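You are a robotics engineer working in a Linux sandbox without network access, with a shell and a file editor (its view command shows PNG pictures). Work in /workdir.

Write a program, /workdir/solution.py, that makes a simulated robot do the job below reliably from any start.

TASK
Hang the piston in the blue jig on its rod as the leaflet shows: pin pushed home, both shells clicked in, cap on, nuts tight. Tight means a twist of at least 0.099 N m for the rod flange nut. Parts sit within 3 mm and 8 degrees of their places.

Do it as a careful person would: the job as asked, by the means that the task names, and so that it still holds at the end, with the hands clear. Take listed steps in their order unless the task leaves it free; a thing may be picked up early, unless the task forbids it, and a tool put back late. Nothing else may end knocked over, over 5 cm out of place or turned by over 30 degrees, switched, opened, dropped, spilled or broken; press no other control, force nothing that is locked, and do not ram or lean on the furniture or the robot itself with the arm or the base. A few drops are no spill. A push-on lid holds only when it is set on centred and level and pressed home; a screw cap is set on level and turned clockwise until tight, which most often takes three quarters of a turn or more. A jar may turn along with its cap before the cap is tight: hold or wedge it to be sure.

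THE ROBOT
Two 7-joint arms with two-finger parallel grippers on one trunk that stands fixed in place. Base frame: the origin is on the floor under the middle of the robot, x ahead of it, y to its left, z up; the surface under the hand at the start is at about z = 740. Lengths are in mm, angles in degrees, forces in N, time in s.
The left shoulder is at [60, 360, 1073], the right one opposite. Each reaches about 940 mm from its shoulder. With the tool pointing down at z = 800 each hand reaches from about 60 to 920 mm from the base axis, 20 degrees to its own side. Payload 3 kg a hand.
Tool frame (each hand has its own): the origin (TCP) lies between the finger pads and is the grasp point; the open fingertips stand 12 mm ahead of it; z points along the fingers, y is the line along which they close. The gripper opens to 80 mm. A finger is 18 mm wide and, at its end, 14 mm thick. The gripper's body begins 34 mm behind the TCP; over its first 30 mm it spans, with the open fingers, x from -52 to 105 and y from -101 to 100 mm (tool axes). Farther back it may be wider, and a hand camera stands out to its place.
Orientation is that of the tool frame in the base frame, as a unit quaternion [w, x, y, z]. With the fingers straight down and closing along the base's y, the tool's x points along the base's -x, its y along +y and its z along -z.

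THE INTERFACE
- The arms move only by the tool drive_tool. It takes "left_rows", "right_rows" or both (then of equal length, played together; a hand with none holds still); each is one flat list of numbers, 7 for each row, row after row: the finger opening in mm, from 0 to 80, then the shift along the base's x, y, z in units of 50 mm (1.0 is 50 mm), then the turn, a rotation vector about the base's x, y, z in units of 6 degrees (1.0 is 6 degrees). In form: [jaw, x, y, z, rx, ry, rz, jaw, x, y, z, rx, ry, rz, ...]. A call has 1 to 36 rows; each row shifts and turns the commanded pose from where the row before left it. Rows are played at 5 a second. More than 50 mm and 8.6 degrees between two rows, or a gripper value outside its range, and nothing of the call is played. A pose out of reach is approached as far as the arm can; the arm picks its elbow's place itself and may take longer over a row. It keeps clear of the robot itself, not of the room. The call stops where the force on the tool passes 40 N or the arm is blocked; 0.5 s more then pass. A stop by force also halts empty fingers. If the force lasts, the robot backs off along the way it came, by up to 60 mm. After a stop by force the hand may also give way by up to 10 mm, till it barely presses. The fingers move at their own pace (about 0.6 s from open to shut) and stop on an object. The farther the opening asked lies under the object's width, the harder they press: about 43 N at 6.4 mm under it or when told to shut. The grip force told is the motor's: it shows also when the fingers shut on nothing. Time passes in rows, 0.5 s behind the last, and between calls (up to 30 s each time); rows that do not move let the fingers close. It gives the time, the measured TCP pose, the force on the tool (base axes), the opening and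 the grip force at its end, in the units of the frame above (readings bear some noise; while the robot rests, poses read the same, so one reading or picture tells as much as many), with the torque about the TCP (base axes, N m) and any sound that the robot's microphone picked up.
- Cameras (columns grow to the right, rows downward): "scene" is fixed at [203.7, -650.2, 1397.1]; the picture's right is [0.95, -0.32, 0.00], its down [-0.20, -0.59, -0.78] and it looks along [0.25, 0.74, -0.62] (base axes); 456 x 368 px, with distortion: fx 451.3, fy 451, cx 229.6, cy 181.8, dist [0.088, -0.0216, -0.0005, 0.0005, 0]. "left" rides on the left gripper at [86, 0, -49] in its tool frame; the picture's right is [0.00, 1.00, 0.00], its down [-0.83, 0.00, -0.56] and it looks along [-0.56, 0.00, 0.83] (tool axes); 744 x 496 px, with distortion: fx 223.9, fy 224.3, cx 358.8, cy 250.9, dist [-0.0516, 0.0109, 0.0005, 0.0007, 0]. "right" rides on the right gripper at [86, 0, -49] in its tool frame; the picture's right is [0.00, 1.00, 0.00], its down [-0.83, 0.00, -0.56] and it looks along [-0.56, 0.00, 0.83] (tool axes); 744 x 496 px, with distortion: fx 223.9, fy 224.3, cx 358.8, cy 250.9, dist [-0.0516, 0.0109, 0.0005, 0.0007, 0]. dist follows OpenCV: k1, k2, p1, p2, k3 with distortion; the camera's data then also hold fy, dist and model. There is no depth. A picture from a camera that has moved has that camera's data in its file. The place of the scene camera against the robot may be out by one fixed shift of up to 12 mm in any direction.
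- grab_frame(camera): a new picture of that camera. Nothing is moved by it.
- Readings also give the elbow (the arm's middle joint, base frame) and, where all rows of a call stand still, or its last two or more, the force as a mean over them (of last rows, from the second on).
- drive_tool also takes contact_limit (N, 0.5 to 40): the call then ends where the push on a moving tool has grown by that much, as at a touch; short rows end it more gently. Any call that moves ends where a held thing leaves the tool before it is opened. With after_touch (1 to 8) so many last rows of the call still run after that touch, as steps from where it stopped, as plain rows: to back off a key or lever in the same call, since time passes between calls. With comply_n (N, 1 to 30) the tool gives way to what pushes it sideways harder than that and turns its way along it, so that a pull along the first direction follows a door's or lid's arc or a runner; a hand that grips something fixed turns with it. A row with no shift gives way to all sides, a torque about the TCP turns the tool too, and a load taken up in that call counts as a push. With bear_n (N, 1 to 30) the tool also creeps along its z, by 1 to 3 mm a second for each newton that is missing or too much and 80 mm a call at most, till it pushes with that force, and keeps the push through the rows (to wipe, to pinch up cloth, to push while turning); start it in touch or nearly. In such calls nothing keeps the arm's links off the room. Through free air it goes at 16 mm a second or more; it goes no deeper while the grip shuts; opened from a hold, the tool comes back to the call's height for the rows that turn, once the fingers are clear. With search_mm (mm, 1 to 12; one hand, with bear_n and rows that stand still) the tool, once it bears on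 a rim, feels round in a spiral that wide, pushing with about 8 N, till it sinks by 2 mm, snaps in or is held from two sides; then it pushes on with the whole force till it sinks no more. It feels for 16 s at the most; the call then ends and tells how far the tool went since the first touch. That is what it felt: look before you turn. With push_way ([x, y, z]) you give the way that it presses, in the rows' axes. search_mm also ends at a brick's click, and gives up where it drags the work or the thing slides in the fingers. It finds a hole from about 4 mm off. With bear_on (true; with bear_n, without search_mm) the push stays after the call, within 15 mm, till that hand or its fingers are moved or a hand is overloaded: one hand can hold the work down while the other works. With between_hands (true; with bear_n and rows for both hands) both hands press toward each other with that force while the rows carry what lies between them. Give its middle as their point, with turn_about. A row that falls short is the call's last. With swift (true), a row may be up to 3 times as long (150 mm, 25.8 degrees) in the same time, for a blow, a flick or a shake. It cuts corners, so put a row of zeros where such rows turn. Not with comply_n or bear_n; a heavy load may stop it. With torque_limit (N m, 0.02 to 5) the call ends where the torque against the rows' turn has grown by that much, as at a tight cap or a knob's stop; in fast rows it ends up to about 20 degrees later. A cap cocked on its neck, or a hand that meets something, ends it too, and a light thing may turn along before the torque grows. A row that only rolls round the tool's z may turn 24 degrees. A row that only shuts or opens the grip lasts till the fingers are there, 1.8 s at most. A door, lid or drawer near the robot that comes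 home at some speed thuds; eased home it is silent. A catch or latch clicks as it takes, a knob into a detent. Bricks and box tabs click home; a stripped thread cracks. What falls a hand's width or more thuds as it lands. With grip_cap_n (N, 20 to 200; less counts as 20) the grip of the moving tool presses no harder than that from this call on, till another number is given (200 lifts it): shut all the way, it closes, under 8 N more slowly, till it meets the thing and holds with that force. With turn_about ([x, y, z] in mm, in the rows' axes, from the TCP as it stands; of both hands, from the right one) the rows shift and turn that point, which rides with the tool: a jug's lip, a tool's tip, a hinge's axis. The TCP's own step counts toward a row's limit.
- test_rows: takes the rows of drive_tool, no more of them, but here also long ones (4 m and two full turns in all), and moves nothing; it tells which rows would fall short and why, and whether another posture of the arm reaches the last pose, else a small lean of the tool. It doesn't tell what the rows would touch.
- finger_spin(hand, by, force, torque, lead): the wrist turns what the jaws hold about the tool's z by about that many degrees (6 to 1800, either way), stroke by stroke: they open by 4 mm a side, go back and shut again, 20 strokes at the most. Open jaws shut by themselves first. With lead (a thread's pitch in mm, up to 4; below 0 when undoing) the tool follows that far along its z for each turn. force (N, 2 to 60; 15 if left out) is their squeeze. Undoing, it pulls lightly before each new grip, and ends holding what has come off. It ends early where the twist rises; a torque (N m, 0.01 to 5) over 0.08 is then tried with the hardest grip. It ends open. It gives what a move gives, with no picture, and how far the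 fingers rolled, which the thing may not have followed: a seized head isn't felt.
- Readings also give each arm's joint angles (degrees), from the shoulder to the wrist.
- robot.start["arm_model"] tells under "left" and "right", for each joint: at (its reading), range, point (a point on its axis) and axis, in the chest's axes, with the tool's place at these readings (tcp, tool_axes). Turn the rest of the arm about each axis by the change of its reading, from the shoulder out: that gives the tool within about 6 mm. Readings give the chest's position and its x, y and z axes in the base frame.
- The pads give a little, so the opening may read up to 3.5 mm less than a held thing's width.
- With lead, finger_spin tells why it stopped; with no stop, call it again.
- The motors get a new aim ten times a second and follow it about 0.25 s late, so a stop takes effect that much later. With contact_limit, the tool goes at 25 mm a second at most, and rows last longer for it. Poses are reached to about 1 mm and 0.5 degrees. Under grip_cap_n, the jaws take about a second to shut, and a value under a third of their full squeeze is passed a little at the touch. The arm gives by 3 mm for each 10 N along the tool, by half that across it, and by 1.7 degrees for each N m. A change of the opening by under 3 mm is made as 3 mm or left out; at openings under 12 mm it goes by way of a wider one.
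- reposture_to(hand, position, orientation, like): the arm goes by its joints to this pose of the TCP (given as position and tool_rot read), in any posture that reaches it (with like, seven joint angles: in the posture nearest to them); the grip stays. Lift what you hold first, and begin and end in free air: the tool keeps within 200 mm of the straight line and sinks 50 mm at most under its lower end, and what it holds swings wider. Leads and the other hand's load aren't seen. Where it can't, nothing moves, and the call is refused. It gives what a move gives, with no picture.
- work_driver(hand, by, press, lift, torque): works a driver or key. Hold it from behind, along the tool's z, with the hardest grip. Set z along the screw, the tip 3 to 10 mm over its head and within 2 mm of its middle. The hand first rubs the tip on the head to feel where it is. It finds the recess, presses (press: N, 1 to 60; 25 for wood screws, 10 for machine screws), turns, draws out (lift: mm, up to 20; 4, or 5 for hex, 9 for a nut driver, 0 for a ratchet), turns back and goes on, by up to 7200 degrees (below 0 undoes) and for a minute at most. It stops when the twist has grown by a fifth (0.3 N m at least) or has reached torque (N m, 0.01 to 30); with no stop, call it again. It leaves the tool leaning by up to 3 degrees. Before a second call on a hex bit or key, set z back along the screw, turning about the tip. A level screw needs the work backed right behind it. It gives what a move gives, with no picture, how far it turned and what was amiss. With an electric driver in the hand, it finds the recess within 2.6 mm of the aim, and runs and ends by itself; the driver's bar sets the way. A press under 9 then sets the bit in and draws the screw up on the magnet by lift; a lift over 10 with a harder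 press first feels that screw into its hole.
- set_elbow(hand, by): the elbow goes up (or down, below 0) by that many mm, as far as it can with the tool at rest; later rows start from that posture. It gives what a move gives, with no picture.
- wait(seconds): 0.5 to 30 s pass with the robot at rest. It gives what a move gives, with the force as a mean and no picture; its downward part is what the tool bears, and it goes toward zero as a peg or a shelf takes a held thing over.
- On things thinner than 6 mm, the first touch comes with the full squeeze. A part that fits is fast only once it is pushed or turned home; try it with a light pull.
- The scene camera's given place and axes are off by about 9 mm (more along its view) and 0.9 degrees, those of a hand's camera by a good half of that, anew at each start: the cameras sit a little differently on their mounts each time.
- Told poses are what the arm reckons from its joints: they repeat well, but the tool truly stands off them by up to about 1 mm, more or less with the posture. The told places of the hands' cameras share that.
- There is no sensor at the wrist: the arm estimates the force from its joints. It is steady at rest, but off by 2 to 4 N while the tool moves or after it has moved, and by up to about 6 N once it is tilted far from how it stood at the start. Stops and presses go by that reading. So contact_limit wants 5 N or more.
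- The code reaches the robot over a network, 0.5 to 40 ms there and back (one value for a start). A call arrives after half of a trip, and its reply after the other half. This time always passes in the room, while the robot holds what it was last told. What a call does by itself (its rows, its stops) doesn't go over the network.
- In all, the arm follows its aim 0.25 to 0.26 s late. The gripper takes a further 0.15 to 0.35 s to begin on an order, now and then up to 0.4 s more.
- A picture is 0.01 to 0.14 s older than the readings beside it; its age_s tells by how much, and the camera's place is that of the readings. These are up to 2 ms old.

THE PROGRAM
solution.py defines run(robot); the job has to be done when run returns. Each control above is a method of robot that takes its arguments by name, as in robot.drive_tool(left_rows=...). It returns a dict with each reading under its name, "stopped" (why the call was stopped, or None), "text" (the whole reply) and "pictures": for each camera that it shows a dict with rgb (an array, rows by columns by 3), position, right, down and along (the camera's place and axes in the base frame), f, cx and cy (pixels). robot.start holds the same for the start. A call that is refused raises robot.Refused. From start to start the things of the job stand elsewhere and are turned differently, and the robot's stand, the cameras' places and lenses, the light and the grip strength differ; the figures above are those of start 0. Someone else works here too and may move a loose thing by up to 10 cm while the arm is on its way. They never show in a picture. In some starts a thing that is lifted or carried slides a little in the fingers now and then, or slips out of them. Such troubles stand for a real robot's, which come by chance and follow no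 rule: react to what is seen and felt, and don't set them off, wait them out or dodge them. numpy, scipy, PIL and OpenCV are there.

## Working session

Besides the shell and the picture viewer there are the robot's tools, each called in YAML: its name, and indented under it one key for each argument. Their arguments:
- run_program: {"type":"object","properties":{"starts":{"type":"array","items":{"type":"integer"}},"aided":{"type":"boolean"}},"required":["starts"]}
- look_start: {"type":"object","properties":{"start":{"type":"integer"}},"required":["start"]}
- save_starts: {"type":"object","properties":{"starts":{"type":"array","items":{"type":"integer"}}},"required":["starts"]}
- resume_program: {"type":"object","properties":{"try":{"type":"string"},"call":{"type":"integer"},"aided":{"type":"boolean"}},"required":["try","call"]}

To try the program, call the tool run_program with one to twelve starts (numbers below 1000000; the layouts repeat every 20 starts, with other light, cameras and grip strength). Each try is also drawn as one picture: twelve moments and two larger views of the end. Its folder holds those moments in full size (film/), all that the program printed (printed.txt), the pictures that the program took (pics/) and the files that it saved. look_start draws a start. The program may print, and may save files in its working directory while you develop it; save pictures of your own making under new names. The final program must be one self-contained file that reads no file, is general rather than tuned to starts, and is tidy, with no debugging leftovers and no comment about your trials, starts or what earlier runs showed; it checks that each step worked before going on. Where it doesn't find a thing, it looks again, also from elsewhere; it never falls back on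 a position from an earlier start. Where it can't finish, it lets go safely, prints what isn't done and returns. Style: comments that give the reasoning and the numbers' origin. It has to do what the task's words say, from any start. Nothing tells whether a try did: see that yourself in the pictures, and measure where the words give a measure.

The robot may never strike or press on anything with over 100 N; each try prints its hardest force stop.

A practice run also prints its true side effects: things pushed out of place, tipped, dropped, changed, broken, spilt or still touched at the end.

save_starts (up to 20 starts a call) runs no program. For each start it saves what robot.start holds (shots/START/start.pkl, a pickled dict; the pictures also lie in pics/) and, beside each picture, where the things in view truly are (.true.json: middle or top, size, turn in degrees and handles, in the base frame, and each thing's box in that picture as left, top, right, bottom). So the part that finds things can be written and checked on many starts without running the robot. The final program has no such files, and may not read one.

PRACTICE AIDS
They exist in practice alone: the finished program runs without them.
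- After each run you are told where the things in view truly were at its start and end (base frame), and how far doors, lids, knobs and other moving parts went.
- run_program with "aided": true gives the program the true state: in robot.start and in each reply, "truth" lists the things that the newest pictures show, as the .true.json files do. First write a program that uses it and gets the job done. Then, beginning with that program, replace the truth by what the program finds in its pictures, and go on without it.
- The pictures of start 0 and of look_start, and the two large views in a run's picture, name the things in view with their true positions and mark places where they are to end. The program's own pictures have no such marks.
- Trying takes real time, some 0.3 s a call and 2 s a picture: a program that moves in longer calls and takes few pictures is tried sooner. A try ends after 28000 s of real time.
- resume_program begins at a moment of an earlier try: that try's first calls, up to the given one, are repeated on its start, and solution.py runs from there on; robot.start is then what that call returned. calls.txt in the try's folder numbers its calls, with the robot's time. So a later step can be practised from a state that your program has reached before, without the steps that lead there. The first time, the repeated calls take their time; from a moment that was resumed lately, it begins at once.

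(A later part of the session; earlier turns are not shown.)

```bash
cd /workdir && ls src dev && wc -l src/*.py && cat src/h_hands.py
```

```text
dev:
ba.py
c0.npy
cal.py
cal0.pkl
cal1.pkl
common.py
crop.py
e1.py
e10.py
e11.py
e12.py
e13.py
e14.py
e15.py
e16.py
e17.py
e2.py
e20.py
e21.py
e22.py
e23.py
e24.py
e25.py
e26.py
e3.py
e4.py
e5.py
e6.py
e7.py
e8.py
e9.py
ed.py
held.pkl
jig.pkl
l.py
l.sh
lay.py
layouts.json
lg.sh
lib0.py
lib1.py
m2.sh
m_brd.py
m_jig.py
m_rod.py
meas.py
mk.sh
mock.py
mos.png
mos.py
o1.py
res.py
show.py
snap.py
src_bak1
src_bak2
src_bak3
src_bak4
src_old
t_ag.py
t_bias.py
t_cal.py
t_cal2.py
t_fall.py
t_find.py
t_held.py
t_held2.py
t_held3.py
t_hex.py
t_hs.py
t_ik.py
t_kind.py
t_leaf.py
t_loc.py
t_mos.py
t_nut.py
t_pad.py
t_pad2.py
t_pad3.py
t_pad4.py
t_parts.py
t_pick.py
t_pin.py
t_rank.py
t_rep.py
t_roll.py
t_set.py
t_shell.py
t_side.py
t_slip.py
tr.py
v.png
v1.png
v2.png
v3.png
wr.py
wrap.py
x1.py

src:
a_geom.py
b_models.py
c_kin.py
d_vision.py
e_kinds.py
f_scene.py
g_arm.py
h_hands.py
i_job.py
   261 src/a_geom.py
   114 src/b_models.py
   162 src/c_kin.py
   368 src/d_vision.py
   153 src/e_kinds.py
   203 src/f_scene.py
   121 src/g_arm.py
   573 src/h_hands.py
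   414 src/i_job.py
  2369 total


# ---------------------------------------------------------------------------------------------
# Both arms among the things: getting about, looking, picking up and putting down
# ---------------------------------------------------------------------------------------------

UP = np.array([0, 0, STAND_OFF])
MARGIN = 18.0       # room kept on long moves, whose exact way is the robot's own choice

# The jaws may come at a hemmed-in part askew (degrees) and off centre (mm): as they close, they
# push it straight and into their middle.
SQUARE_ON = [(0, 0)]
ANY_WAY = list(product((0, -15, 15, -30, 30), (0, -14, 14, -28, 28)))

Option = namedtuple("Option", "cost arm index tool opened posture")
# What is still to pay from each way of lying; and, for each arm, from each grip by fitting the
# part or by putting it down. `ready` tells of a pose on the bench whether that is the goal.
Route = namedtuple("Route", "to_go finals after ready")


def with_camera_at(point, yaw, tilt):
    """The tool pose that puts the camera there, the tool tilted forward by `tilt`."""
    return pose(point) @ rz(yaw) @ ry(tilt) @ DOWN @ shift(-86, 0, 49)


def raised(T, z):
    return shift(0, 0, max(z - T[2, 3], 0)) @ T


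class Hands:
    def __init__(self, robot, scene):
        readings, self.sounds = dict(robot.start), []
        self.arms = [Arm(robot, side, readings, self.sounds) for side in ("left", "right")]
        self.scene = scene
        self.chosen, self.failed = None, []     # options that led to a setback are shunned

    # ----- choosing among tool poses -----

    def postures(self, chain, room, tools):
        """For each pose, a posture with room for the wrist, also as it backs off, and its strain."""
        easiest, reached = chain.reach(tools)
        postures, strain = easiest.copy(), np.full(len(tools), np.inf)
        # Another angle of the last joint swings the wrist round the tool, out of something's way.
        for swing in (0, 25, -25, 50, -50):
            i = np.flatnonzero(np.isfinite(reached) & np.isinf(strain))
            if len(i):
                back = tools[i] @ shift(0, 0, -STAND_OFF)
                q, free = chain.inverse(tools[i], easiest[i] + swing * np.eye(7)[6],
                                        15 * bool(swing), ease=False, joints=6)
                behind = chain.inverse(back, q, 8, ease=False)[0]
                above, there = chain.inverse(pose(UP) @ back, behind, 8, ease=False)
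                free &= there & (chain.strain(q)[0] < UTMOST)
                for posture in (q, behind, above):
                    free &= room.for_balls(*chain.balls(posture)) > 10
                cost = (2 * chain.strain(q)[0] + chain.strain(above)[0]) / 3 + abs(swing) / 20
                postures[i], strain[i] = q, np.where(free, cost, np.inf)
        return postures, strain

    def efforts(self, arms, room, tools, shut, opened, way=UP):
        """For each arm, how hard it is to work at each pose (inf: impossible), and the postures.

        The hand needs room there, back along its z, along `way`, and up from the ends of both.
        """
        shut, opened = (np.broadcast_to(x, len(tools)) for x in (shut, opened))
        clear = np.where(hand_height(tools, opened) - room.floor >= TIGHTEST, FAR, 0)
        back = tools @ shift(0, 0, -STAND_OFF)
        tests = [(tools, STAND_OFF), (pose(way / 2) @ tools, 0)] + [
            (shift(0, 0, h) @ end, 0) for end in (pose(way) @ tools, back)
            for h in (0, 30, 60, 100, 150)]
        for poses, swept in tests:
            i = np.flatnonzero(clear >= TIGHTEST)
            clear[i] = np.minimum(clear[i], room.for_hand(poses[i], shut[i], opened[i], swept))
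        result = {}
        for arm in arms:
            cost, postures = np.full(len(tools), np.inf), np.zeros((len(tools), 7))
            # Far over on the other side an arm would meet the parked one.
            i = np.flatnonzero((clear >= TIGHTEST) & (arm.sign * tools[:, 1, 3] > -230))
            if len(i):
                postures[i], strain = self.postures(arm.chain, room, tools[i])
                cost[i] = strain + 5 * np.exp(-clear[i] / 5)
            for failure in self.failed:
                if failure.arm is arm:
                    cost += [3 * (np.max(gap(T, failure.tool)) < 10) for T in tools]
            result[arm] = cost, postures
        return result

    def easiest(self, room, tools, costs, shut, opened, way=UP):
        """The cheapest option, or None. `costs` has each pose's own cost for each arm."""
        shut, opened = (np.broadcast_to(x, len(tools)) for x in (shut, opened))
        costs = {arm: np.broadcast_to(cost, len(tools)) + 0.4 * arm.parked
                 for arm, cost in costs.items()}
        untried, best = np.min(list(costs.values()), 0), None
        untried[hand_height(tools, opened) - room.floor < TIGHTEST] = np.inf
        while untried.min() + 1 < (best.cost if best else np.inf):
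            i = np.flatnonzero(untried < untried.min() + 2)
            untried[i] = np.inf
            for arm, (effort, postures) in self.efforts(costs, room, tools[i], shut[i], opened[i],
                                                        way).items():
                total = effort + costs[arm][i]
                k = total.argmin()
                if total[k] < (best.cost if best else np.inf):
                    best = Option(total[k], arm, i[k], tools[i[k]], opened[i[k]], postures[k])
        return best

    def choose(self, purpose, *arguments):
        self.chosen = self.easiest(*arguments)
        if self.chosen is None:
            raise Setback(f"there is no room to {purpose}")
        return self.chosen

    # ----- getting about -----

    def rings(self, start, end):
        """Ways round the jig between two points, each by three more."""
        centre, line = self.scene.beside_jig(0, 0), np.linspace(start, end, 11)
        out, back = unit((line[[2, 8]] - centre) * (1, 1, 0))
        return [np.c_[(centre + radius * np.array([out, side * unit(out + back), back]))[:, :2],
                      line[::5, 2]] for radius in (120, 160, 200, 240) for side in (1, -1)]

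    def hop(self, arm, goal, posture):
        """Go straight if the goal is near, else up, across by the joints, and down again."""
        room, start, chain = self.scene.room(), arm.aim, arm.chain
        levels = np.arange(min(start[2, 3], goal[2, 3]), 1220, 25)
        ups, overs = (np.array([raised(T, z) for z in levels]) for T in (start, goal))
        q_ups, up = chain.inverse(ups, np.tile(arm.joints, (len(levels), 1)), 25, ease=False)
        q_overs, over = chain.inverse(overs, np.tile(posture, (len(levels), 1)), 25, ease=False)
        ends = arm.clearance(room, np.array([start, goal]))
        wrist = room.for_balls(*chain.balls(np.linspace(arm.joints, q_overs[0], 6)))
        if (np.abs(q_overs[0] - arm.joints).max() < 35 and wrist.min() > min(8, wrist[0] - 1)
                and arm.clearance(room, between(start, goal)) > min(8, ends - 1)):
            arm.glide(goal)
            return True

        def hazard(way):
            k, vias = way
            corners = np.vstack([ups[k, :3, 3], *vias, overs[k, :3, 3]])
            points = np.vstack(np.linspace(corners[:-1], corners[1:], 5))
            return self.scene.risk(points) + (norm(np.diff(corners, axis=0)).sum()
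                                              + 50 * k + 50 * len(vias)) / 15000

        ways = [(k, []) for k in np.flatnonzero(up & over)]
        if arm.part:    # is kept low where the bench ends, and rather taken round the jig than over
            ways = sorted(ways + [(k, ring) for k, _ in ways[:8]
                                  for ring in self.rings(ups[k, :3, 3], overs[k, :3, 3])], key=hazard)
        for k, vias in ways:
            knots = np.linspace(q_ups[k], q_overs[k], len(vias))
            if len(vias):
                tools = chain.forward(knots)[0]
                tools[:, :3, 3] = vias
                if arm.clearance(room, np.array([ups[k], *tools, overs[k]])) < MARGIN:
                    continue
                knots, there = chain.inverse(tools, knots, 25, ease=False)
                if not there.all():
                    continue
            knots = [q_ups[k], *knots, q_overs[k]]
            stops = np.array(knots[:1] + [q for a, b in zip(knots, knots[1:])
                                          for q in chain.course(a, b)[1:]])
            q = np.vstack([spaced(a, b, 4) for a, b in zip(stops, stops[1:])])
            if (room.for_balls(*chain.balls(q)).min() > 10
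                    and arm.clearance(room, chain.forward(q)[0]) > MARGIN):
                if ups[k][2, 3] > start[2, 3]:
                    arm.glide(ups[k])
                    if np.abs(arm.joints - q_ups[k]).max() > 15:    # it picked another elbow
                        return self.hop(arm, goal, posture)
                tools = [*chain.forward(stops)[0][1:-1], overs[k]]
                if not all(arm.swing(tool, q) for tool, q in zip(tools, stops[1:])):
                    # With its elbow swung far out the robot finds few ways by the joints.
                    arm.call("set_elbow", hand=arm.side, by=100)
                    return False
                if overs[k][2, 3] > goal[2, 3]:
                    arm.glide(goal)
                return True
        return False

    def travel(self, arm, goal, posture=None):
        """Bring the arm to a free pose; the other one makes way."""
        for other in self.arms:
            if other is not arm:
                self.park(other)
        self.move(arm, goal, posture)
        arm.parked = False

    def doorstep(self, arm, T, posture):
        """A pose and posture beside T from which the arm can rise over everything, or None."""
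        room, chain = self.scene.room(), arm.chain
        steps = np.array([shift(x, y, z) @ T for r in (70, 140) for z in (0, 40)
                          for x, y in circle(r, n=8)])
        tops = np.array([raised(step, room.floor + OVER_ALL) for step in steps])
        q, there = chain.inverse(steps, np.tile(posture, (len(steps), 1)), 25, ease=False)
        q_tops, rises = chain.inverse(tops, q, 25, ease=False)
        least = min(8, arm.clearance(room, T[None]) - 1)
        for k in np.argsort(chain.strain(q)[0] + chain.strain(q_tops)[0]):
            tools = np.vstack([between(T, steps[k]), between(steps[k], tops[k], 25)])
            if (there[k] and rises[k] and arm.clearance(room, tools) > least
                    and room.for_balls(*chain.balls(np.linspace(posture, q[k], 6))).min() > 8):
                return steps[k], q[k]
        return None

    def move(self, arm, goal, posture=None):
        """Hop there; else by way of a pose in the open, with a step aside at either end."""
        arm.parked = False
        if posture is None:
            posture = arm.chain.reach(goal[None])[0][0]
        if self.hop(arm, goal, posture):
            return
        neutral = shift(420, arm.sign * 200, 1080) @ DOWN
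        in_the_open = neutral, arm.chain.reach(neutral[None])[0][0]
        if not self.hop(arm, *in_the_open) and (out := self.doorstep(arm, arm.aim, arm.joints)):
            arm.glide(out[0])
            self.hop(arm, *in_the_open)
        if not self.hop(arm, goal, posture):
            door = self.doorstep(arm, goal, posture)
            if not (door and self.hop(arm, *door)):
                raise Setback(f"there is no clear way for the {arm.side} arm")
            arm.glide(goal)

    def spread(self, arm, opening):
        """Set the jaws of an empty hand; from higher up, if they would meet something here."""
        room, (shut, opened) = self.scene.room(), sorted((arm.width, opening))
        for _ in range(3):
            tool = arm.aim[None]
            if room.for_hand(tool, shut, opened)[0] < min(arm.clearance(room, tool) - 0.5, 8):
                arm.glide(pose(UP / 2) @ arm.aim)
        arm.set_jaw(opening)

    def park(self, arm):
        if not arm.parked:
            self.move(arm, shift(300, arm.sign * 660, 990) @ DOWN)
            arm.parked = True

    # ----- looking -----

    def inspect(self, arm, near, posture, point):
        """Come to the pose by way of two that see the point from beside and from straight above.

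        Returns the pictures from these poses, as far as there is room for them.
        """
        room, stops = self.scene.room(), []
        camera = near @ inv(arm.tool_in_camera)
        sides = [pose(point) @ rz(a) @ pose(-point) for a in (40, -40, 25, -25)]
        overs = [pose((point - camera[:3, 3]) * (share, share, 0)) for share in (1, 0.7)]
        slanted = angle(camera[:3, 3] - point, UP) > 25 and angle(camera[:3, 2], -UP) < 42
        for moves in [sides] + [overs] * (slanted and not arm.part):
            tools = np.array([shift(0, 0, h) @ move @ near for h in (10, 35, 70) for move in moves])
            q, there = arm.chain.inverse(tools, np.tile(posture, (len(tools), 1)), 25, ease=False)
            there &= room.for_balls(*arm.chain.balls(q)) > 10
            # With joints near their ends, or an elbow nearly straight, the arm would fall short.
            there &= (arm.chain.strain(q)[0] < UTMOST) & (q[:, 3] > 40)
            stops += islice((stop for stop in zip(tools[there], q[there]) if arm.clearance(
                room, between(pose(4 * UP) @ stop[0], stop[0], 25)) > 10), 1)
        views = []
        for stop in (*stops, (near, posture)):
            self.travel(arm, *stop)
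            views.append(arm.look())
        return views

    def survey(self):
        """Pictures of the whole work place, five with each hand, from over the tallest things."""
        views = []
        for arm, dy in zip(self.arms, (0, -60)):    # more of the parts lie to the right
            self.spread(arm, 80)
            for x, y, z, yaw, tilt in ((-110, 50, 280, 0, 20), (-110, 200, 280, 0, 20),
< truncated lines 384-413 >
...y show too faintly, so the likeliest places are seen from near.
        """
        def look(point, half):
            if part.body is None and (views := self.look_around(point)):
                self.scene.locate(part, views, point, (half, half))

        if part.lost_over_seat:
            look(np.r_[part.last[:2], part.seat.at(0)[2, 3]], 150)
        if part.last is not None:
            look(np.r_[part.last[:2], self.scene.floor + 10], 150)
        if part.body is None:
            self.scene.take_stock(self.survey())
            points = []
            for body in sorted(part.hunches, key=lambda body: -body.score):
                point = apply(body.T, part.solid.middle)
                if len(points) < 3 and all(norm(point - other) > 50 for other in points):
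                    points.append(point)
                    look(point, 60)
        if part.lost_over_seat and part.seat.hides:
            part.body = part.seat.landings(part)[0]
        if part.body is None:
            self.scene.decoys.clear()
            raise Setback(f"the {part.name} was not found")

    def confirm(self, part, views):
        """Find the part again in near pictures; someone may have moved it by up to 100 mm."""
        body, middle = part.body, part.middle
        if not any(self.scene.locate(part, views, middle, (half, half)) for half in (25, 130)):
            self.scene.decoys.append(body)
            part.lose()
            raise Setback(f"the {part.name} is no longer where it was seen")

    def check_grip(self, arm, views):
        """Fit the held part anew, and tell whether it is seen to hang in a way that the pads allow.

        Only a clearly better fit shows that it slid between them.
        """
        body, screens = arm.part.body, self.scene.bodies(arm.part.body)
        loose = Body(body.solid, body.T, SLID, pivot=body.pivot, held=True)
        slides = [(x, 0, z, 0, 0, 0) for r in (3.5, 7) for x, z in arc(r, 0, 135, 4)]
        slid = refit(loose, views, screens, [*slides, (0, 0, 0, 0, 10, 0), (0, 0, 0, 0, 20, 0)])
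        stayed = refit(body, views, screens)
        if slid.score > max(stayed.score + (0.15 if slid.score > SURE else 0.25), DOUBTFUL):
            arm.part.body = slid
        elif stayed.score > DOUBTFUL:
            arm.part.body = stayed
        return max(slid.score, stayed.score) > 0.8 * DOUBTFUL     # the fingers hide much of it

    # ----- picking up and putting down -----

    def best_grip(self, part, T, route, ways=SQUARE_ON, stay=None, room=None):
        """The cheapest way to take the part from the pose T; better still near the pose `stay`."""
        kind, room = part.kind, room or self.scene.room(part.body)
        itself = Room(-np.inf, [Body(part.solid, T)])
        skin = apply(T, part.solid.skin[::3])
        onward = {arm: np.minimum(route.finals[arm], route.after) for arm in self.arms}
        usable = np.isfinite(np.min(list(onward.values()), 0)) & kind.off_bench(
            shift(0, 0, -room.floor) @ T, kind.slack)
        choices = []
        for k, (askew, off) in product(np.flatnonzero(usable), ways):
            square = T @ kind.grips[k]
            tool = pose(square[:3, 3], rz(askew) @ square) @ shift(0, off, 0)
            opened = kind.width[k] + kind.slack[k] + 2 * abs(off) + abs(askew) / 3
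            extra = 0
            if askew or off:
                pushed = apply(tool @ inv(square), skin)
                # A shell's thin end would be pushed aside, or stay askew between the pads.
                if (kind is SHELL_KIND and kind.final[k] or opened > 80
                        or itself.for_hand(tool[None], opened, opened, STAND_OFF)[0] < 3
                        or room.tree.query(pushed, distance_upper_bound=3)[0].min() < 3):
                    continue
                extra = 3 + (abs(askew) + abs(off)) / 8
            choices.append((k, tool, opened, MOVE + kind.cost[k] + extra))
        if not choices:
            return None
        index, tools, opened, cost = map(np.array, zip(*choices))
        costs = {arm: cost + onward[arm][index] for arm in self.arms}
        if stay:
            costs[stay.arm] -= [1.5 * (np.max(gap(tool, stay.tool)) < 14) for tool in tools]
        option = self.easiest(room, tools, costs, kind.width[index], opened)
        return option and option._replace(index=index[option.index])

    def approach(self, part, route):
        """Stand off the part, ready to grip it, if there is room; near pictures may change that."""
        if self.best_grip(part, part.body.T, route, ANY_WAY) is None:
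            self.confirm(part, self.look_around(part.middle))
        before = None
        for _ in range(4):
            option = self.chosen = self.best_grip(part, part.body.T, route, ANY_WAY, before)
            if option is None:
                return None
            self.spread(option.arm, option.opened)
            if before and before.arm is option.arm and np.max(gap(option.tool, before.tool)) < 15:
                return option
            before, stand_off = option, option.tool @ shift(0, 0, -STAND_OFF)
            self.confirm(part, self.inspect(option.arm, stand_off, option.posture, part.middle))
        raise Setback(f"the pictures of the {part.name} disagree")

    def drag(self, part, route):
        """Draw a part that cannot be gripped along the bench, under one open fingertip."""
        T, room = part.body.T, self.scene.room(part.body)
        skin = apply(T, part.solid.skin)
        # The finger has to bear over what the part stands on, or that would only rock.
        plan = (skin @ part.body.frame)[:, :2]
        foot = plan[skin[:, 2] < skin[:, 2].min() + 1]
        top = skin[((plan > foot.min(0) - 2) & (plan < foot.max(0) + 2)).all(1)]
        top, points = top[top[:, 2] > top[:, 2].max() - 1], []
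        while len(top):
            patch = norm(top - top[0]) < 16
            points.append(top[patch].mean(0))
            top = top[~patch]
        # A leaning finger bears with the lower edge of its tip, whose middle is 47 mm off the TCP.
        tools = np.array([pose(point) @ rz(yaw) @ ry(180 + lean)
                          @ shift(7 * np.sign(lean), side, -12.2 - 0.03 * abs(lean))
                          for point in points for yaw in range(0, 360, 20)
                          for lean in (0, -18, 18, 35) for side in (-47, 47)])
        costs = np.repeat(norm(np.array(points) - part.middle) / 20, len(tools) // len(points))
        least = min(room.tree.query(skin)[0].min(), 3) - 0.5

        def hardship(way):
            then, end = self.best_grip(part, pose(way) @ T, route), part.middle + way
            if then:
                return then.cost + norm(way) / 30
            return 300 + 200 * sum(norm(end - p) < 40 for p in part.hemmed_in) - room.tree.query(
                end + UP)[0]

        ways = [way for length in (60, 110) for way in np.c_[circle(length, n=16), np.zeros(16)]
                if self.scene.to_edge(part.middle + way) > 42
                and room.tree.query(skin + spaced(0 * way, way, 6)[:, None])[0].min() > least]
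        for way in sorted(ways, key=hardship):
            option = self.easiest(room, tools, dict.fromkeys(self.arms, costs), 80, 80, way)
            if option:
                break
        else:
            raise Setback(f"there is no room to take the {part.name}")
        self.chosen, arm, before = option, option.arm, part.middle
        part.hemmed_in.append(before)
        self.spread(arm, 80)
        stand_off = option.tool @ shift(0, 0, -STAND_OFF)
        self.confirm(part, self.inspect(arm, stand_off, option.posture, before))
        if norm(part.middle - before) < 6:
            goal = pose(part.middle - before) @ option.tool
            arm.way_out = stand_off
            # The arm gives by 3 mm for 10 N, so it is sent well under the part's top.
            if arm.creep(shift(0, 0, 3) @ goal) or arm.creep(shift(0, 0, -9) @ goal, step=1):
                part.lose(pose(way))
                arm.way_out = pose(way + UP) @ goal
                arm.line(pose(way) @ arm.aim, 5, bear_n=5, push_way=[0, 0, -1])
            arm.withdraw()

    def pick(self, part, option):
        arm, width = option.arm, part.kind.width[option.index]
        arm.way_out = option.tool @ shift(0, 0, -STAND_OFF)
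        arm.glide(arm.way_out)
        arm.creep(option.tool)
        part.body.score = 0.0       # should this grip fail, the part has to be found afresh
        if gap(arm.tool, option.tool)[0] > 3:
            raise Setback(f"the fingers met something on their way to the {part.name}")
        arm.set_jaw(0)
        # The pads give, so the opening may read up to 3.5 mm less than the part's width.
        if not max(width - 4, 0.4) < arm.width < width + 2.5:
            arm.set_jaw(option.opened)
            raise Setback(f"the fingers missed the {part.name}")
        # The closing pads have centred and squared the part; the rest of the miss stays.
        grip = part.kind.grips[option.index]
        miss = inv(arm.tool) @ part.body.T @ grip
        held = shift(miss[0, 3], 0, miss[2, 3]) @ ry(turn_of(miss)[1]) @ inv(grip)
        # How high and how level it lay is known better than where it lay along the pads.
        level = ry(np.degrees(np.arctan2(arm.tool[2, 0], arm.tool[2, 2])))
        prior = HELD if part.body.prior[2] < 1 else SLID
        part.body = Body(part.solid, held, prior, level, grip[:3, 3], held=True)
        arm.part, arm.grip, arm.held_width = part, grip, arm.width
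        arm.way_out = pose(UP) @ arm.aim
        arm.withdraw()

    def spots(self, part, near):
        """Free places on the bench, the roomy and near ones first."""
        grid = np.array([self.scene.beside_jig(x, y) for x in range(-170, 111, 20)
                         for y in range(-290, 216, 20)])
        points = self.scene.room().points
        free = cKDTree(points[:, :2]).query(grid[:, :2])[0]
        free -= norm(part.solid.a - part.solid.middle).max()
        cost = norm((grid - near)[:, :2]) / 150 + 4 * np.exp(-free / 35)
        cost[free < 15] = np.inf
        while np.isfinite(cost.min()):
            spot = grid[cost.argmin()]
            cost[norm(grid - spot) < 55] = np.inf
            yield spot

    def peril(self, arm, room, goal, posture):
        """About the risk of carrying the held part there, as low as the turning hand allows."""
        tools = arm.chain.forward(np.linspace(arm.joints, posture, 9))[0]
        tools[:, :3, 3] = np.linspace(arm.aim[:3, 3], goal[:3, 3], 9)
        for _ in range(5):
            if arm.clearance(room, tools) > MARGIN:
                break
            tools[:, 2, 3] += 40
        return self.scene.risk(tools[:, :3, 3])

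    def plan_drop(self, arm, route):
        """Where and how to let the held part go, so that it can be taken well from there."""
        part, room, best = arm.part, self.scene.room(), None
        opened = arm.width + LET_GO
        ways = [(route.to_go[k] + cost, T @ twin, rest, height)
                for k, rest in enumerate(part.kind.rests) for T, height, cost in rest.drops
                for twin in part.kind.twins]
        over_bench = hand_height(np.array([way[1] for way in ways]) @ inv(part.body.T), opened)
        # A part that has slid in the fingers may have to be let go a little over the bench.
        lifts = np.maximum(TIGHTEST + 0.1 - over_bench, 0)
        costs = np.array([way[0] for way in ways]) + 4 * np.maximum(lifts - 2, 0)
        for way in np.argsort(costs)[:4]:
            _, T, rest, height = ways[way]
            for count, spot in enumerate(islice(self.spots(part, arm.tool[:3, 3]), 10)):
                if best and best[0] < costs[way] + 4 + 0.7 * count:
                    break
                places = np.array([pose(spot) @ rz(yaw) for yaw in range(0, 360, 20)])
                poses = places @ shift(0, 0, lifts[way]) @ T
                tools = poses @ inv(part.body.T)
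                effort, postures = self.efforts([arm], room, tools, arm.width, opened)[arm]
                for k in np.flatnonzero(np.isfinite(effort)):
                    effort[k] += 25 * self.peril(arm, room, pose(UP) @ tools[k], postures[k])
                for k in np.argsort(effort)[:min(5, np.isfinite(effort).sum())]:
                    lies = places[k] @ rest.T
                    then = None if route.ready(lies) else self.best_grip(part, lies, route)
                    total = effort[k] + 0.3 * count + costs[way] - ways[way][0] + (
                        0 if route.ready(lies) else then.cost if then else 100)
                    if not best or total < best[0]:
                        option = Option(total, arm, k, tools[k], opened, postures[k])
                        best = total, option, poses[k], part.lying(lies, rest.prior), height
        if not best:
            raise Setback(f"there is no room to put the {part.name} down")
        return best[1:]

    def put_down(self, arm):
        part = arm.part
        self.chosen, drop, lying, height = self.plan_drop(arm, part.route)
        self.travel(arm, pose(UP) @ self.chosen.tool, self.chosen.posture)
        self.check_grip(arm, [arm.look()])
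        goal = drop @ inv(part.body.T)
        arm.way_out = pose(UP) @ goal
        arm.glide(pose(UP * 0.6) @ goal)
        # A part that is to stand on the bench is taken 4 mm on, slowly, till it is felt to.
        if not arm.creep(shift(0, 0, 0 if height else 4) @ goal) and not height:
            arm.creep(shift(0, 0, -4) @ goal, step=1)
        self.let_go(arm, lying)

    def let_go(self, arm, body):
        arm.part.body, arm.part = body, None
        arm.set_jaw(arm.width + LET_GO)
        arm.way_out = arm.aim @ shift(0, 0, -STAND_OFF)
        arm.withdraw()

    def fetch(self, part, route, done):
        """Shift and turn the part till `done` says so, or an arm holds it by a grip to fit it."""
        part.route = route
        for _ in range(8):
            self.find(part)
            if done():
                return None
            option = self.approach(part, route)
            if done():
                return None
            if option is None:
                self.drag(part, route)
                continue
            self.pick(part, option)
            if route.finals[option.arm][option.index] < route.after[option.index]:
                return option.arm
            self.put_down(option.arm)
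        raise Setback(f"the {part.name} would not lie as it should")

    def lay_out(self, part, to_go, after, ready):
        """Shift and turn the part till `ready` holds of its pose on the bench."""
        never = dict.fromkeys(self.arms, np.full(len(after), np.inf))
        self.fetch(part, Route(to_go, never, after, ready), lambda: ready(part.body.T))

    def recover(self):
        """Get the hands free and empty, should a setback have left them otherwise."""
        for arm in self.arms:
            arm.withdraw()
            if arm.part:
                self.put_down(arm)
```

```bash
cd /workdir && grep -n "def survey" -A 48 src/h_hands.py; cat src/f_scene.py
```

```text
257:    def survey(self):
258-        """Pictures of the whole work place, five with each hand, from over the tallest things."""
259-        views = []
260-        for arm, dy in zip(self.arms, (0, -60)):    # more of the parts lie to the right
261-            self.spread(arm, 80)
262-            for x, y, z, yaw, tilt in ((-110, 50, 280, 0, 20), (-110, 200, 280, 0, 20),
263-                                       (20, 210, 280, -60, 20), (20, 70, 290, -110, 25),
264-                                       (-20, 110, 280, -30, 0)):
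265-                point = self.scene.beside_jig(x, arm.sign * y + dy, z)
266-                point[0] = min(point[0], 690)       # farther out the arm cannot rise from there
267-                self.travel(arm, with_camera_at(point, arm.sign * yaw, tilt))
268-                views.append(arm.look())
269-        return views
270-
271-    def look_around(self, point):
272-        """Pictures of a place from three sides, as near as there is room for."""
273-        views = []
274-        for heading in (0, 75, -75):
275-            tools, costs = [], []
276-            for off, tilt, distance in product((0, -25, 25), (5, 25), (190, 250, 320)):
277-                aimed = with_camera_at(point, heading + off, tilt)
278-                along = aimed[:3, :3] @ (-0.56, 0, 0.83)
279-                tools.append(pose(-distance * along) @ aimed)
280-                costs.append(distance / 60 + abs(off) / 30)
281-            option = self.easiest(self.scene.room(), np.array(tools),
282-                                  dict.fromkeys(self.arms, costs), 80, 80)
283-            if option:
284-                self.spread(option.arm, 80)
285-                self.travel(option.arm, option.tool, option.posture)
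286-                views.append(option.arm.look())
287-        return views
288-
289-    def find(self, part):
290-        """Look for a lost part: in its seat, where it was lost, and all over the work place.
291-
292-        From afar a small part may show too faintly, so the likeliest places are seen from near.
293-        """
294-        def look(point, half):
295-            if part.body is None and (views := self.look_around(point)):
296-                self.scene.locate(part, views, point, (half, half))
297-
298-        if part.lost_over_seat:
299-            look(np.r_[part.last[:2], part.seat.at(0)[2, 3]], 150)
300-        if part.last is not None:
301-            look(np.r_[part.last[:2], self.scene.floor + 10], 150)
302-        if part.body is None:
303-            self.scene.take_stock(self.survey())
304-            points = []
305-            for body in sorted(part.hunches, key=lambda body: -body.score):


# ---------------------------------------------------------------------------------------------
# What is known of the bench
# ---------------------------------------------------------------------------------------------

TOLD_BENCH = 740.0      # the height that the robot's description gives
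OVER_ALL = 270.0        # nothing on the bench is taller than the leaflet
DOUBTFUL, SURE = 0.33, 0.45     # scores: true fits seldom lie under the one, false over the other
STANDING = (4, 4, 0.01, 0.01, 0.01, 10)     # how far a fit may move a fixture


class Setback(Exception):
    """Something went wrong in a way from which the step can be tried again."""


class Part:
    def __init__(self, name, kind, copper=None):
        self.name, self.kind, self.solid, self.copper = name, kind, kind.solid, copper
        self.body = None    # where it lies, or how it is held; None while it is lost
        self.last = None    # the point where it was lost
        self.hunches = []       # what looked most like it at the last search, but not enough so
        self.hemmed_in = []     # points where it could not be gripped
        self.seat = self.route = None   # where it is to go and how, once it is its turn

    @property
    def middle(self):
        return apply(self.body.T, self.solid.middle)

    @property
    def lost_over_seat(self):
        """Then it may have fallen into its place, or part of the way."""
        return (self.body is None and self.last is not None and self.seat is not None and any(
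            norm((self.last - apply(body.T, self.solid.middle))[:2]) < 20
            for body in self.seat.landings(self)))

    def lying(self, T, prior):
        level = rz(np.degrees(np.arctan2(T[1, 0], T[0, 0])))
        return Body(self.solid, T, prior, level, self.solid.middle)

    def looks_like(self, body, views, screens):
        """What edges do not tell: the shells' colours, and which way up a nut stands."""
        if self.kind is NUT_KIND and abs(body.T[2, 2]) > 0.9:
            eyes = [view.camera[:3, 3] - body.T[:3, 3] for view in views]
            shares = [six_sidedness(body, view, screens) for view, eye in zip(views, eyes)
                      if norm(eye) < 260 and angle(eye, (0, 0, 1)) < 25]
            shares = [share for share in shares if share is not None]
            on_head = max(shares) < 0.22 if shares else self.body and self.body.T[2, 2] < -0.9
            return bool(on_head) == (body.T[2, 2] < 0)
        return self.copper is None or self.copper == (warmth(body, views, screens) > 0.16)

    def lose(self, tool=np.eye(4)):
        self.last, self.body = apply(tool, self.middle), None


class Scene:
    """The things that stay where they are (the growing assembly too), and the loose parts."""

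    def __init__(self, parts):
        self.floor = TOLD_BENCH + OVER_ALL      # till the jig is found
        self.fixed, self.loose = {}, list(parts)
        self.decoys = []    # what passed for a part from afar, but not from near

    def bodies(self, *without):
        known = [*self.fixed.values(), *(part.body for part in self.loose)]
        return [b for b in known if b and b not in without]

    def room(self, *without):
        return Room(self.floor, [b for b in self.bodies(*without) if not b.held])

    def beside_jig(self, dx, dy, dz=0.0):
        return self.fixed["jig"].T[:3, 3] + (dx, dy, dz)

    def to_edge(self, points):
        """How far from the bench's edges, which run 245 mm before the jig and 305 to its left."""
        off = points - self.beside_jig(0, 0)
        return np.minimum(245 + off[..., 0], 305 - off[..., 1])

    def risk(self, points):
        """The rough chance of losing a part that falls on this way: it bounces half its height."""
        share = np.maximum(self.to_edge(points), 0) / (points[:, 2] - self.floor)
        return np.exp(-3 * share ** 2).mean() / 2

    def find_jig(self, view):
        """Look for the jig, roughly, in one picture from high up."""
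        centre = 600, view.camera[1, 3], TOLD_BENCH
        search = Search(JIG, [view], [view.uncovered([])], centre, (330, 330), 3.0)
        strength, T = search.places(np.eye(4), range(-20, 21, 4), points=150)[0]
        if strength < 0.18:     # other things on the bench reach 0.17 at most
            return False
        self.floor = TOLD_BENCH
        # Till it is seen, the leaflet is taken to stand as near behind the jig as it can.
        self.fixed = {"jig": Body(JIG, T), "piston": Body(PISTON, T @ shift(0, 0, BORE_HEIGHT)),
                      "leaflet": Body(LEAFLET, shift(125, 0, 0) @ pose(T[:3, 3])),
                      "neighbour": Body(NEIGHBOUR, pose(T[:3, 3]))}
        return True

    def calibrate(self, views):
        """Fit the jig, the piston and the cameras' mounts together.

        The finger pads fix each camera's shift, and the jig seen from all sides its turn.
        """
        mounts = list({id(view.mount): view.mount for view in views}.values())
        pads = Body(pad_solid(views[0].opening), np.eye(4), held=True)
        jig = Body(JIG, self.fixed["jig"].T, (10, 10, 2, 0.01, 0.01, 3))
        fit([jig, pads], views, (6, 4, 3, 2), [self.fixed["piston"]], mounts)
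        # The pictures give the height to about 1 mm; a told height that agrees is the better one.
        if abs(jig.T[2, 3] - TOLD_BENCH) < 3:
            jig.T[2, 3] = TOLD_BENCH
        jig = Body(JIG, jig.T, (3, 3, 0.01, 0.01, 0.01, 1))
        piston = Body(PISTON, jig.T @ shift(0, 0, BORE_HEIGHT), (1, 1, 0.3, 0.01, 0.01, 2))
        fit([jig, piston, pads], views, (3, 2, 1.5), mounts=mounts)
        self.floor = jig.T[2, 3]
        self.fixed.update(jig=jig, piston=piston)
        return min(jig.score, piston.score) > DOUBTFUL

    def find_fixtures(self, views):
        """Find the leaflet, the tray and the pin's board, which the hands have to keep off."""
        for name, solid, centre, half, cell, yaws in (
                ("leaflet", LEAFLET, (180, 0), (150, 200), 4.0, range(-30, 31, 2)),
                ("tray", TRAY, (-20, -100), (260, 440), 3.0, range(0, 180, 4)),
                ("board", BOARD, (-20, -50), (260, 360), 2.5, range(0, 360, 3))):
            screens = self.bodies(self.fixed.get(name))
            masks = [view.uncovered(screens) for view in views]
            search = Search(solid, views, masks, self.beside_jig(*centre), half, cell)
            found = [(strength, fit([Body(solid, T, STANDING)], views, (5, 3, 2), screens))
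                     for strength, T in search.places(np.eye(4), yaws, points=90)]
            best = max(found, key=lambda f: f[0] + f[1].score / 2)[1]
            if best.score > DOUBTFUL:
                self.fixed[name] = best

    def take_stock(self, views):
        """Look in pictures of the whole work place for the fixtures, and for each lost part."""
        self.find_fixtures(views)
        for part in self.loose:
            if part.body is None:
                self.locate(part, views, self.beside_jig(-20, -50), (260, 360))

    def expected(self, part):
        """Where the part is likely to be, each pose with a bonus over what a search finds."""
        guesses = []
        if part.body:
            # In shadow a part may show too few edges for a fit, so a sure one is not given up soon.
            flat, sure = part.body.prior[2] < LEANING[2], part.body.score > SURE
            guesses.append((part.body.again(), (0.04 if flat else -0.06) + 0.08 * sure))
        elif part.lost_over_seat:
            guesses += [(body, 0.04) for body in part.seat.landings(part)]
        if part.kind is PIN_KIND and "board" in self.fixed:
            # The pin mirrors what is round it, so its edges mislead; its rails are more exact.
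            board = self.fixed["board"].T
            guesses += [(Body(PIN, board @ shift(x, 0, 0) @ PIN_ON_BOARD, (4, *[0.01] * 5), board),
                         0.15) for x in range(-15, 16, 5)]
        return guesses

    def locate(self, part, views, centre, half):
        """Find the part within half (x, y) of the centre; tell whether it was found."""
        kind, screens = part.kind, self.bodies(part.body) + self.decoys
        masks = [view.uncovered(screens) for view in views]
        centre = np.r_[centre[:2], self.floor]
        radius = norm(part.solid.a - part.solid.middle).max()

        def search(cell, rests, lifts, count):
            grid = Search(part.solid, views, masks, centre, half, cell, self.fixed.values())
            yaws = np.arange(0, 180, np.degrees(2 * cell / radius))     # two cells at the far end
            # Most parts look much the same when turned by half, so both ways get their chance.
            places = [(strength + bonus / 2, part.lying(T, prior), bonus)
                      for (rest, prior, bonus), way in product(rests, (0, 180))
                      for strength, T in grid.places(rest, yaws + way, 3, lifts)]
            return [place[1:] for place in sorted(places, key=lambda p: -p[0])[:count]]

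        def judge(guesses):
            for body, bonus in guesses:
                # Searched guesses could borrow the edges of other things.
                settle(body, views, screens, masks if bonus < 0.04 else None)
                if self.to_edge(body.T[:3, 3]) < -40:
                    continue
                if body.score + bonus / 2 <= DOUBTFUL:
                    part.hunches.append(body)
                elif part.looks_like(body, views, screens):
                    yield body.score + bonus, body

        part.hunches = []
        near = [(body, bonus) for body, bonus in self.expected(part)
                if (np.abs(apply(body.T, part.solid.middle) - centre)[:2] < half).all()]
        # The first way of lying is the usual one.
        level = [(rest.T, rest.prior, -0.04 * (k > 0)) for k, rest in enumerate(kind.rests)]
        guesses = near + search(kind.cell, level, [0], 8)
        found = list(judge(guesses))
        if max([merit for merit, _ in found], default=0) < SURE:
            # It may lean on something, or lie on the board or the jig's plate.
            leaning = [(T, LEANING, -0.08) for T in [rest.T for rest in kind.rests] + kind.tilts]
            found += judge([(part.lying(body.T, LEANING), -0.08) for body, _ in guesses[:3]]
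                           + search(kind.cell + 1, leaning, range(5), 12))
        if found:
            body = max(found, key=lambda f: f[0])[1]
            start = apply(body.home, part.solid.skin)[:, 2].min()
            if body.prior[5] >= FLAT[5]:
                body = refit(body, views, screens, NUDGES, masks)
            # The pictures' heights are good to 1 mm; what the part lies on is known better.
            lowest = apply(body.T, part.solid.skin)[:, 2].min()
            body.T[2, 3] += max(self.floor, start if body.prior[2] < 1 else lowest) - lowest
            part.body = body
        return bool(found)
```

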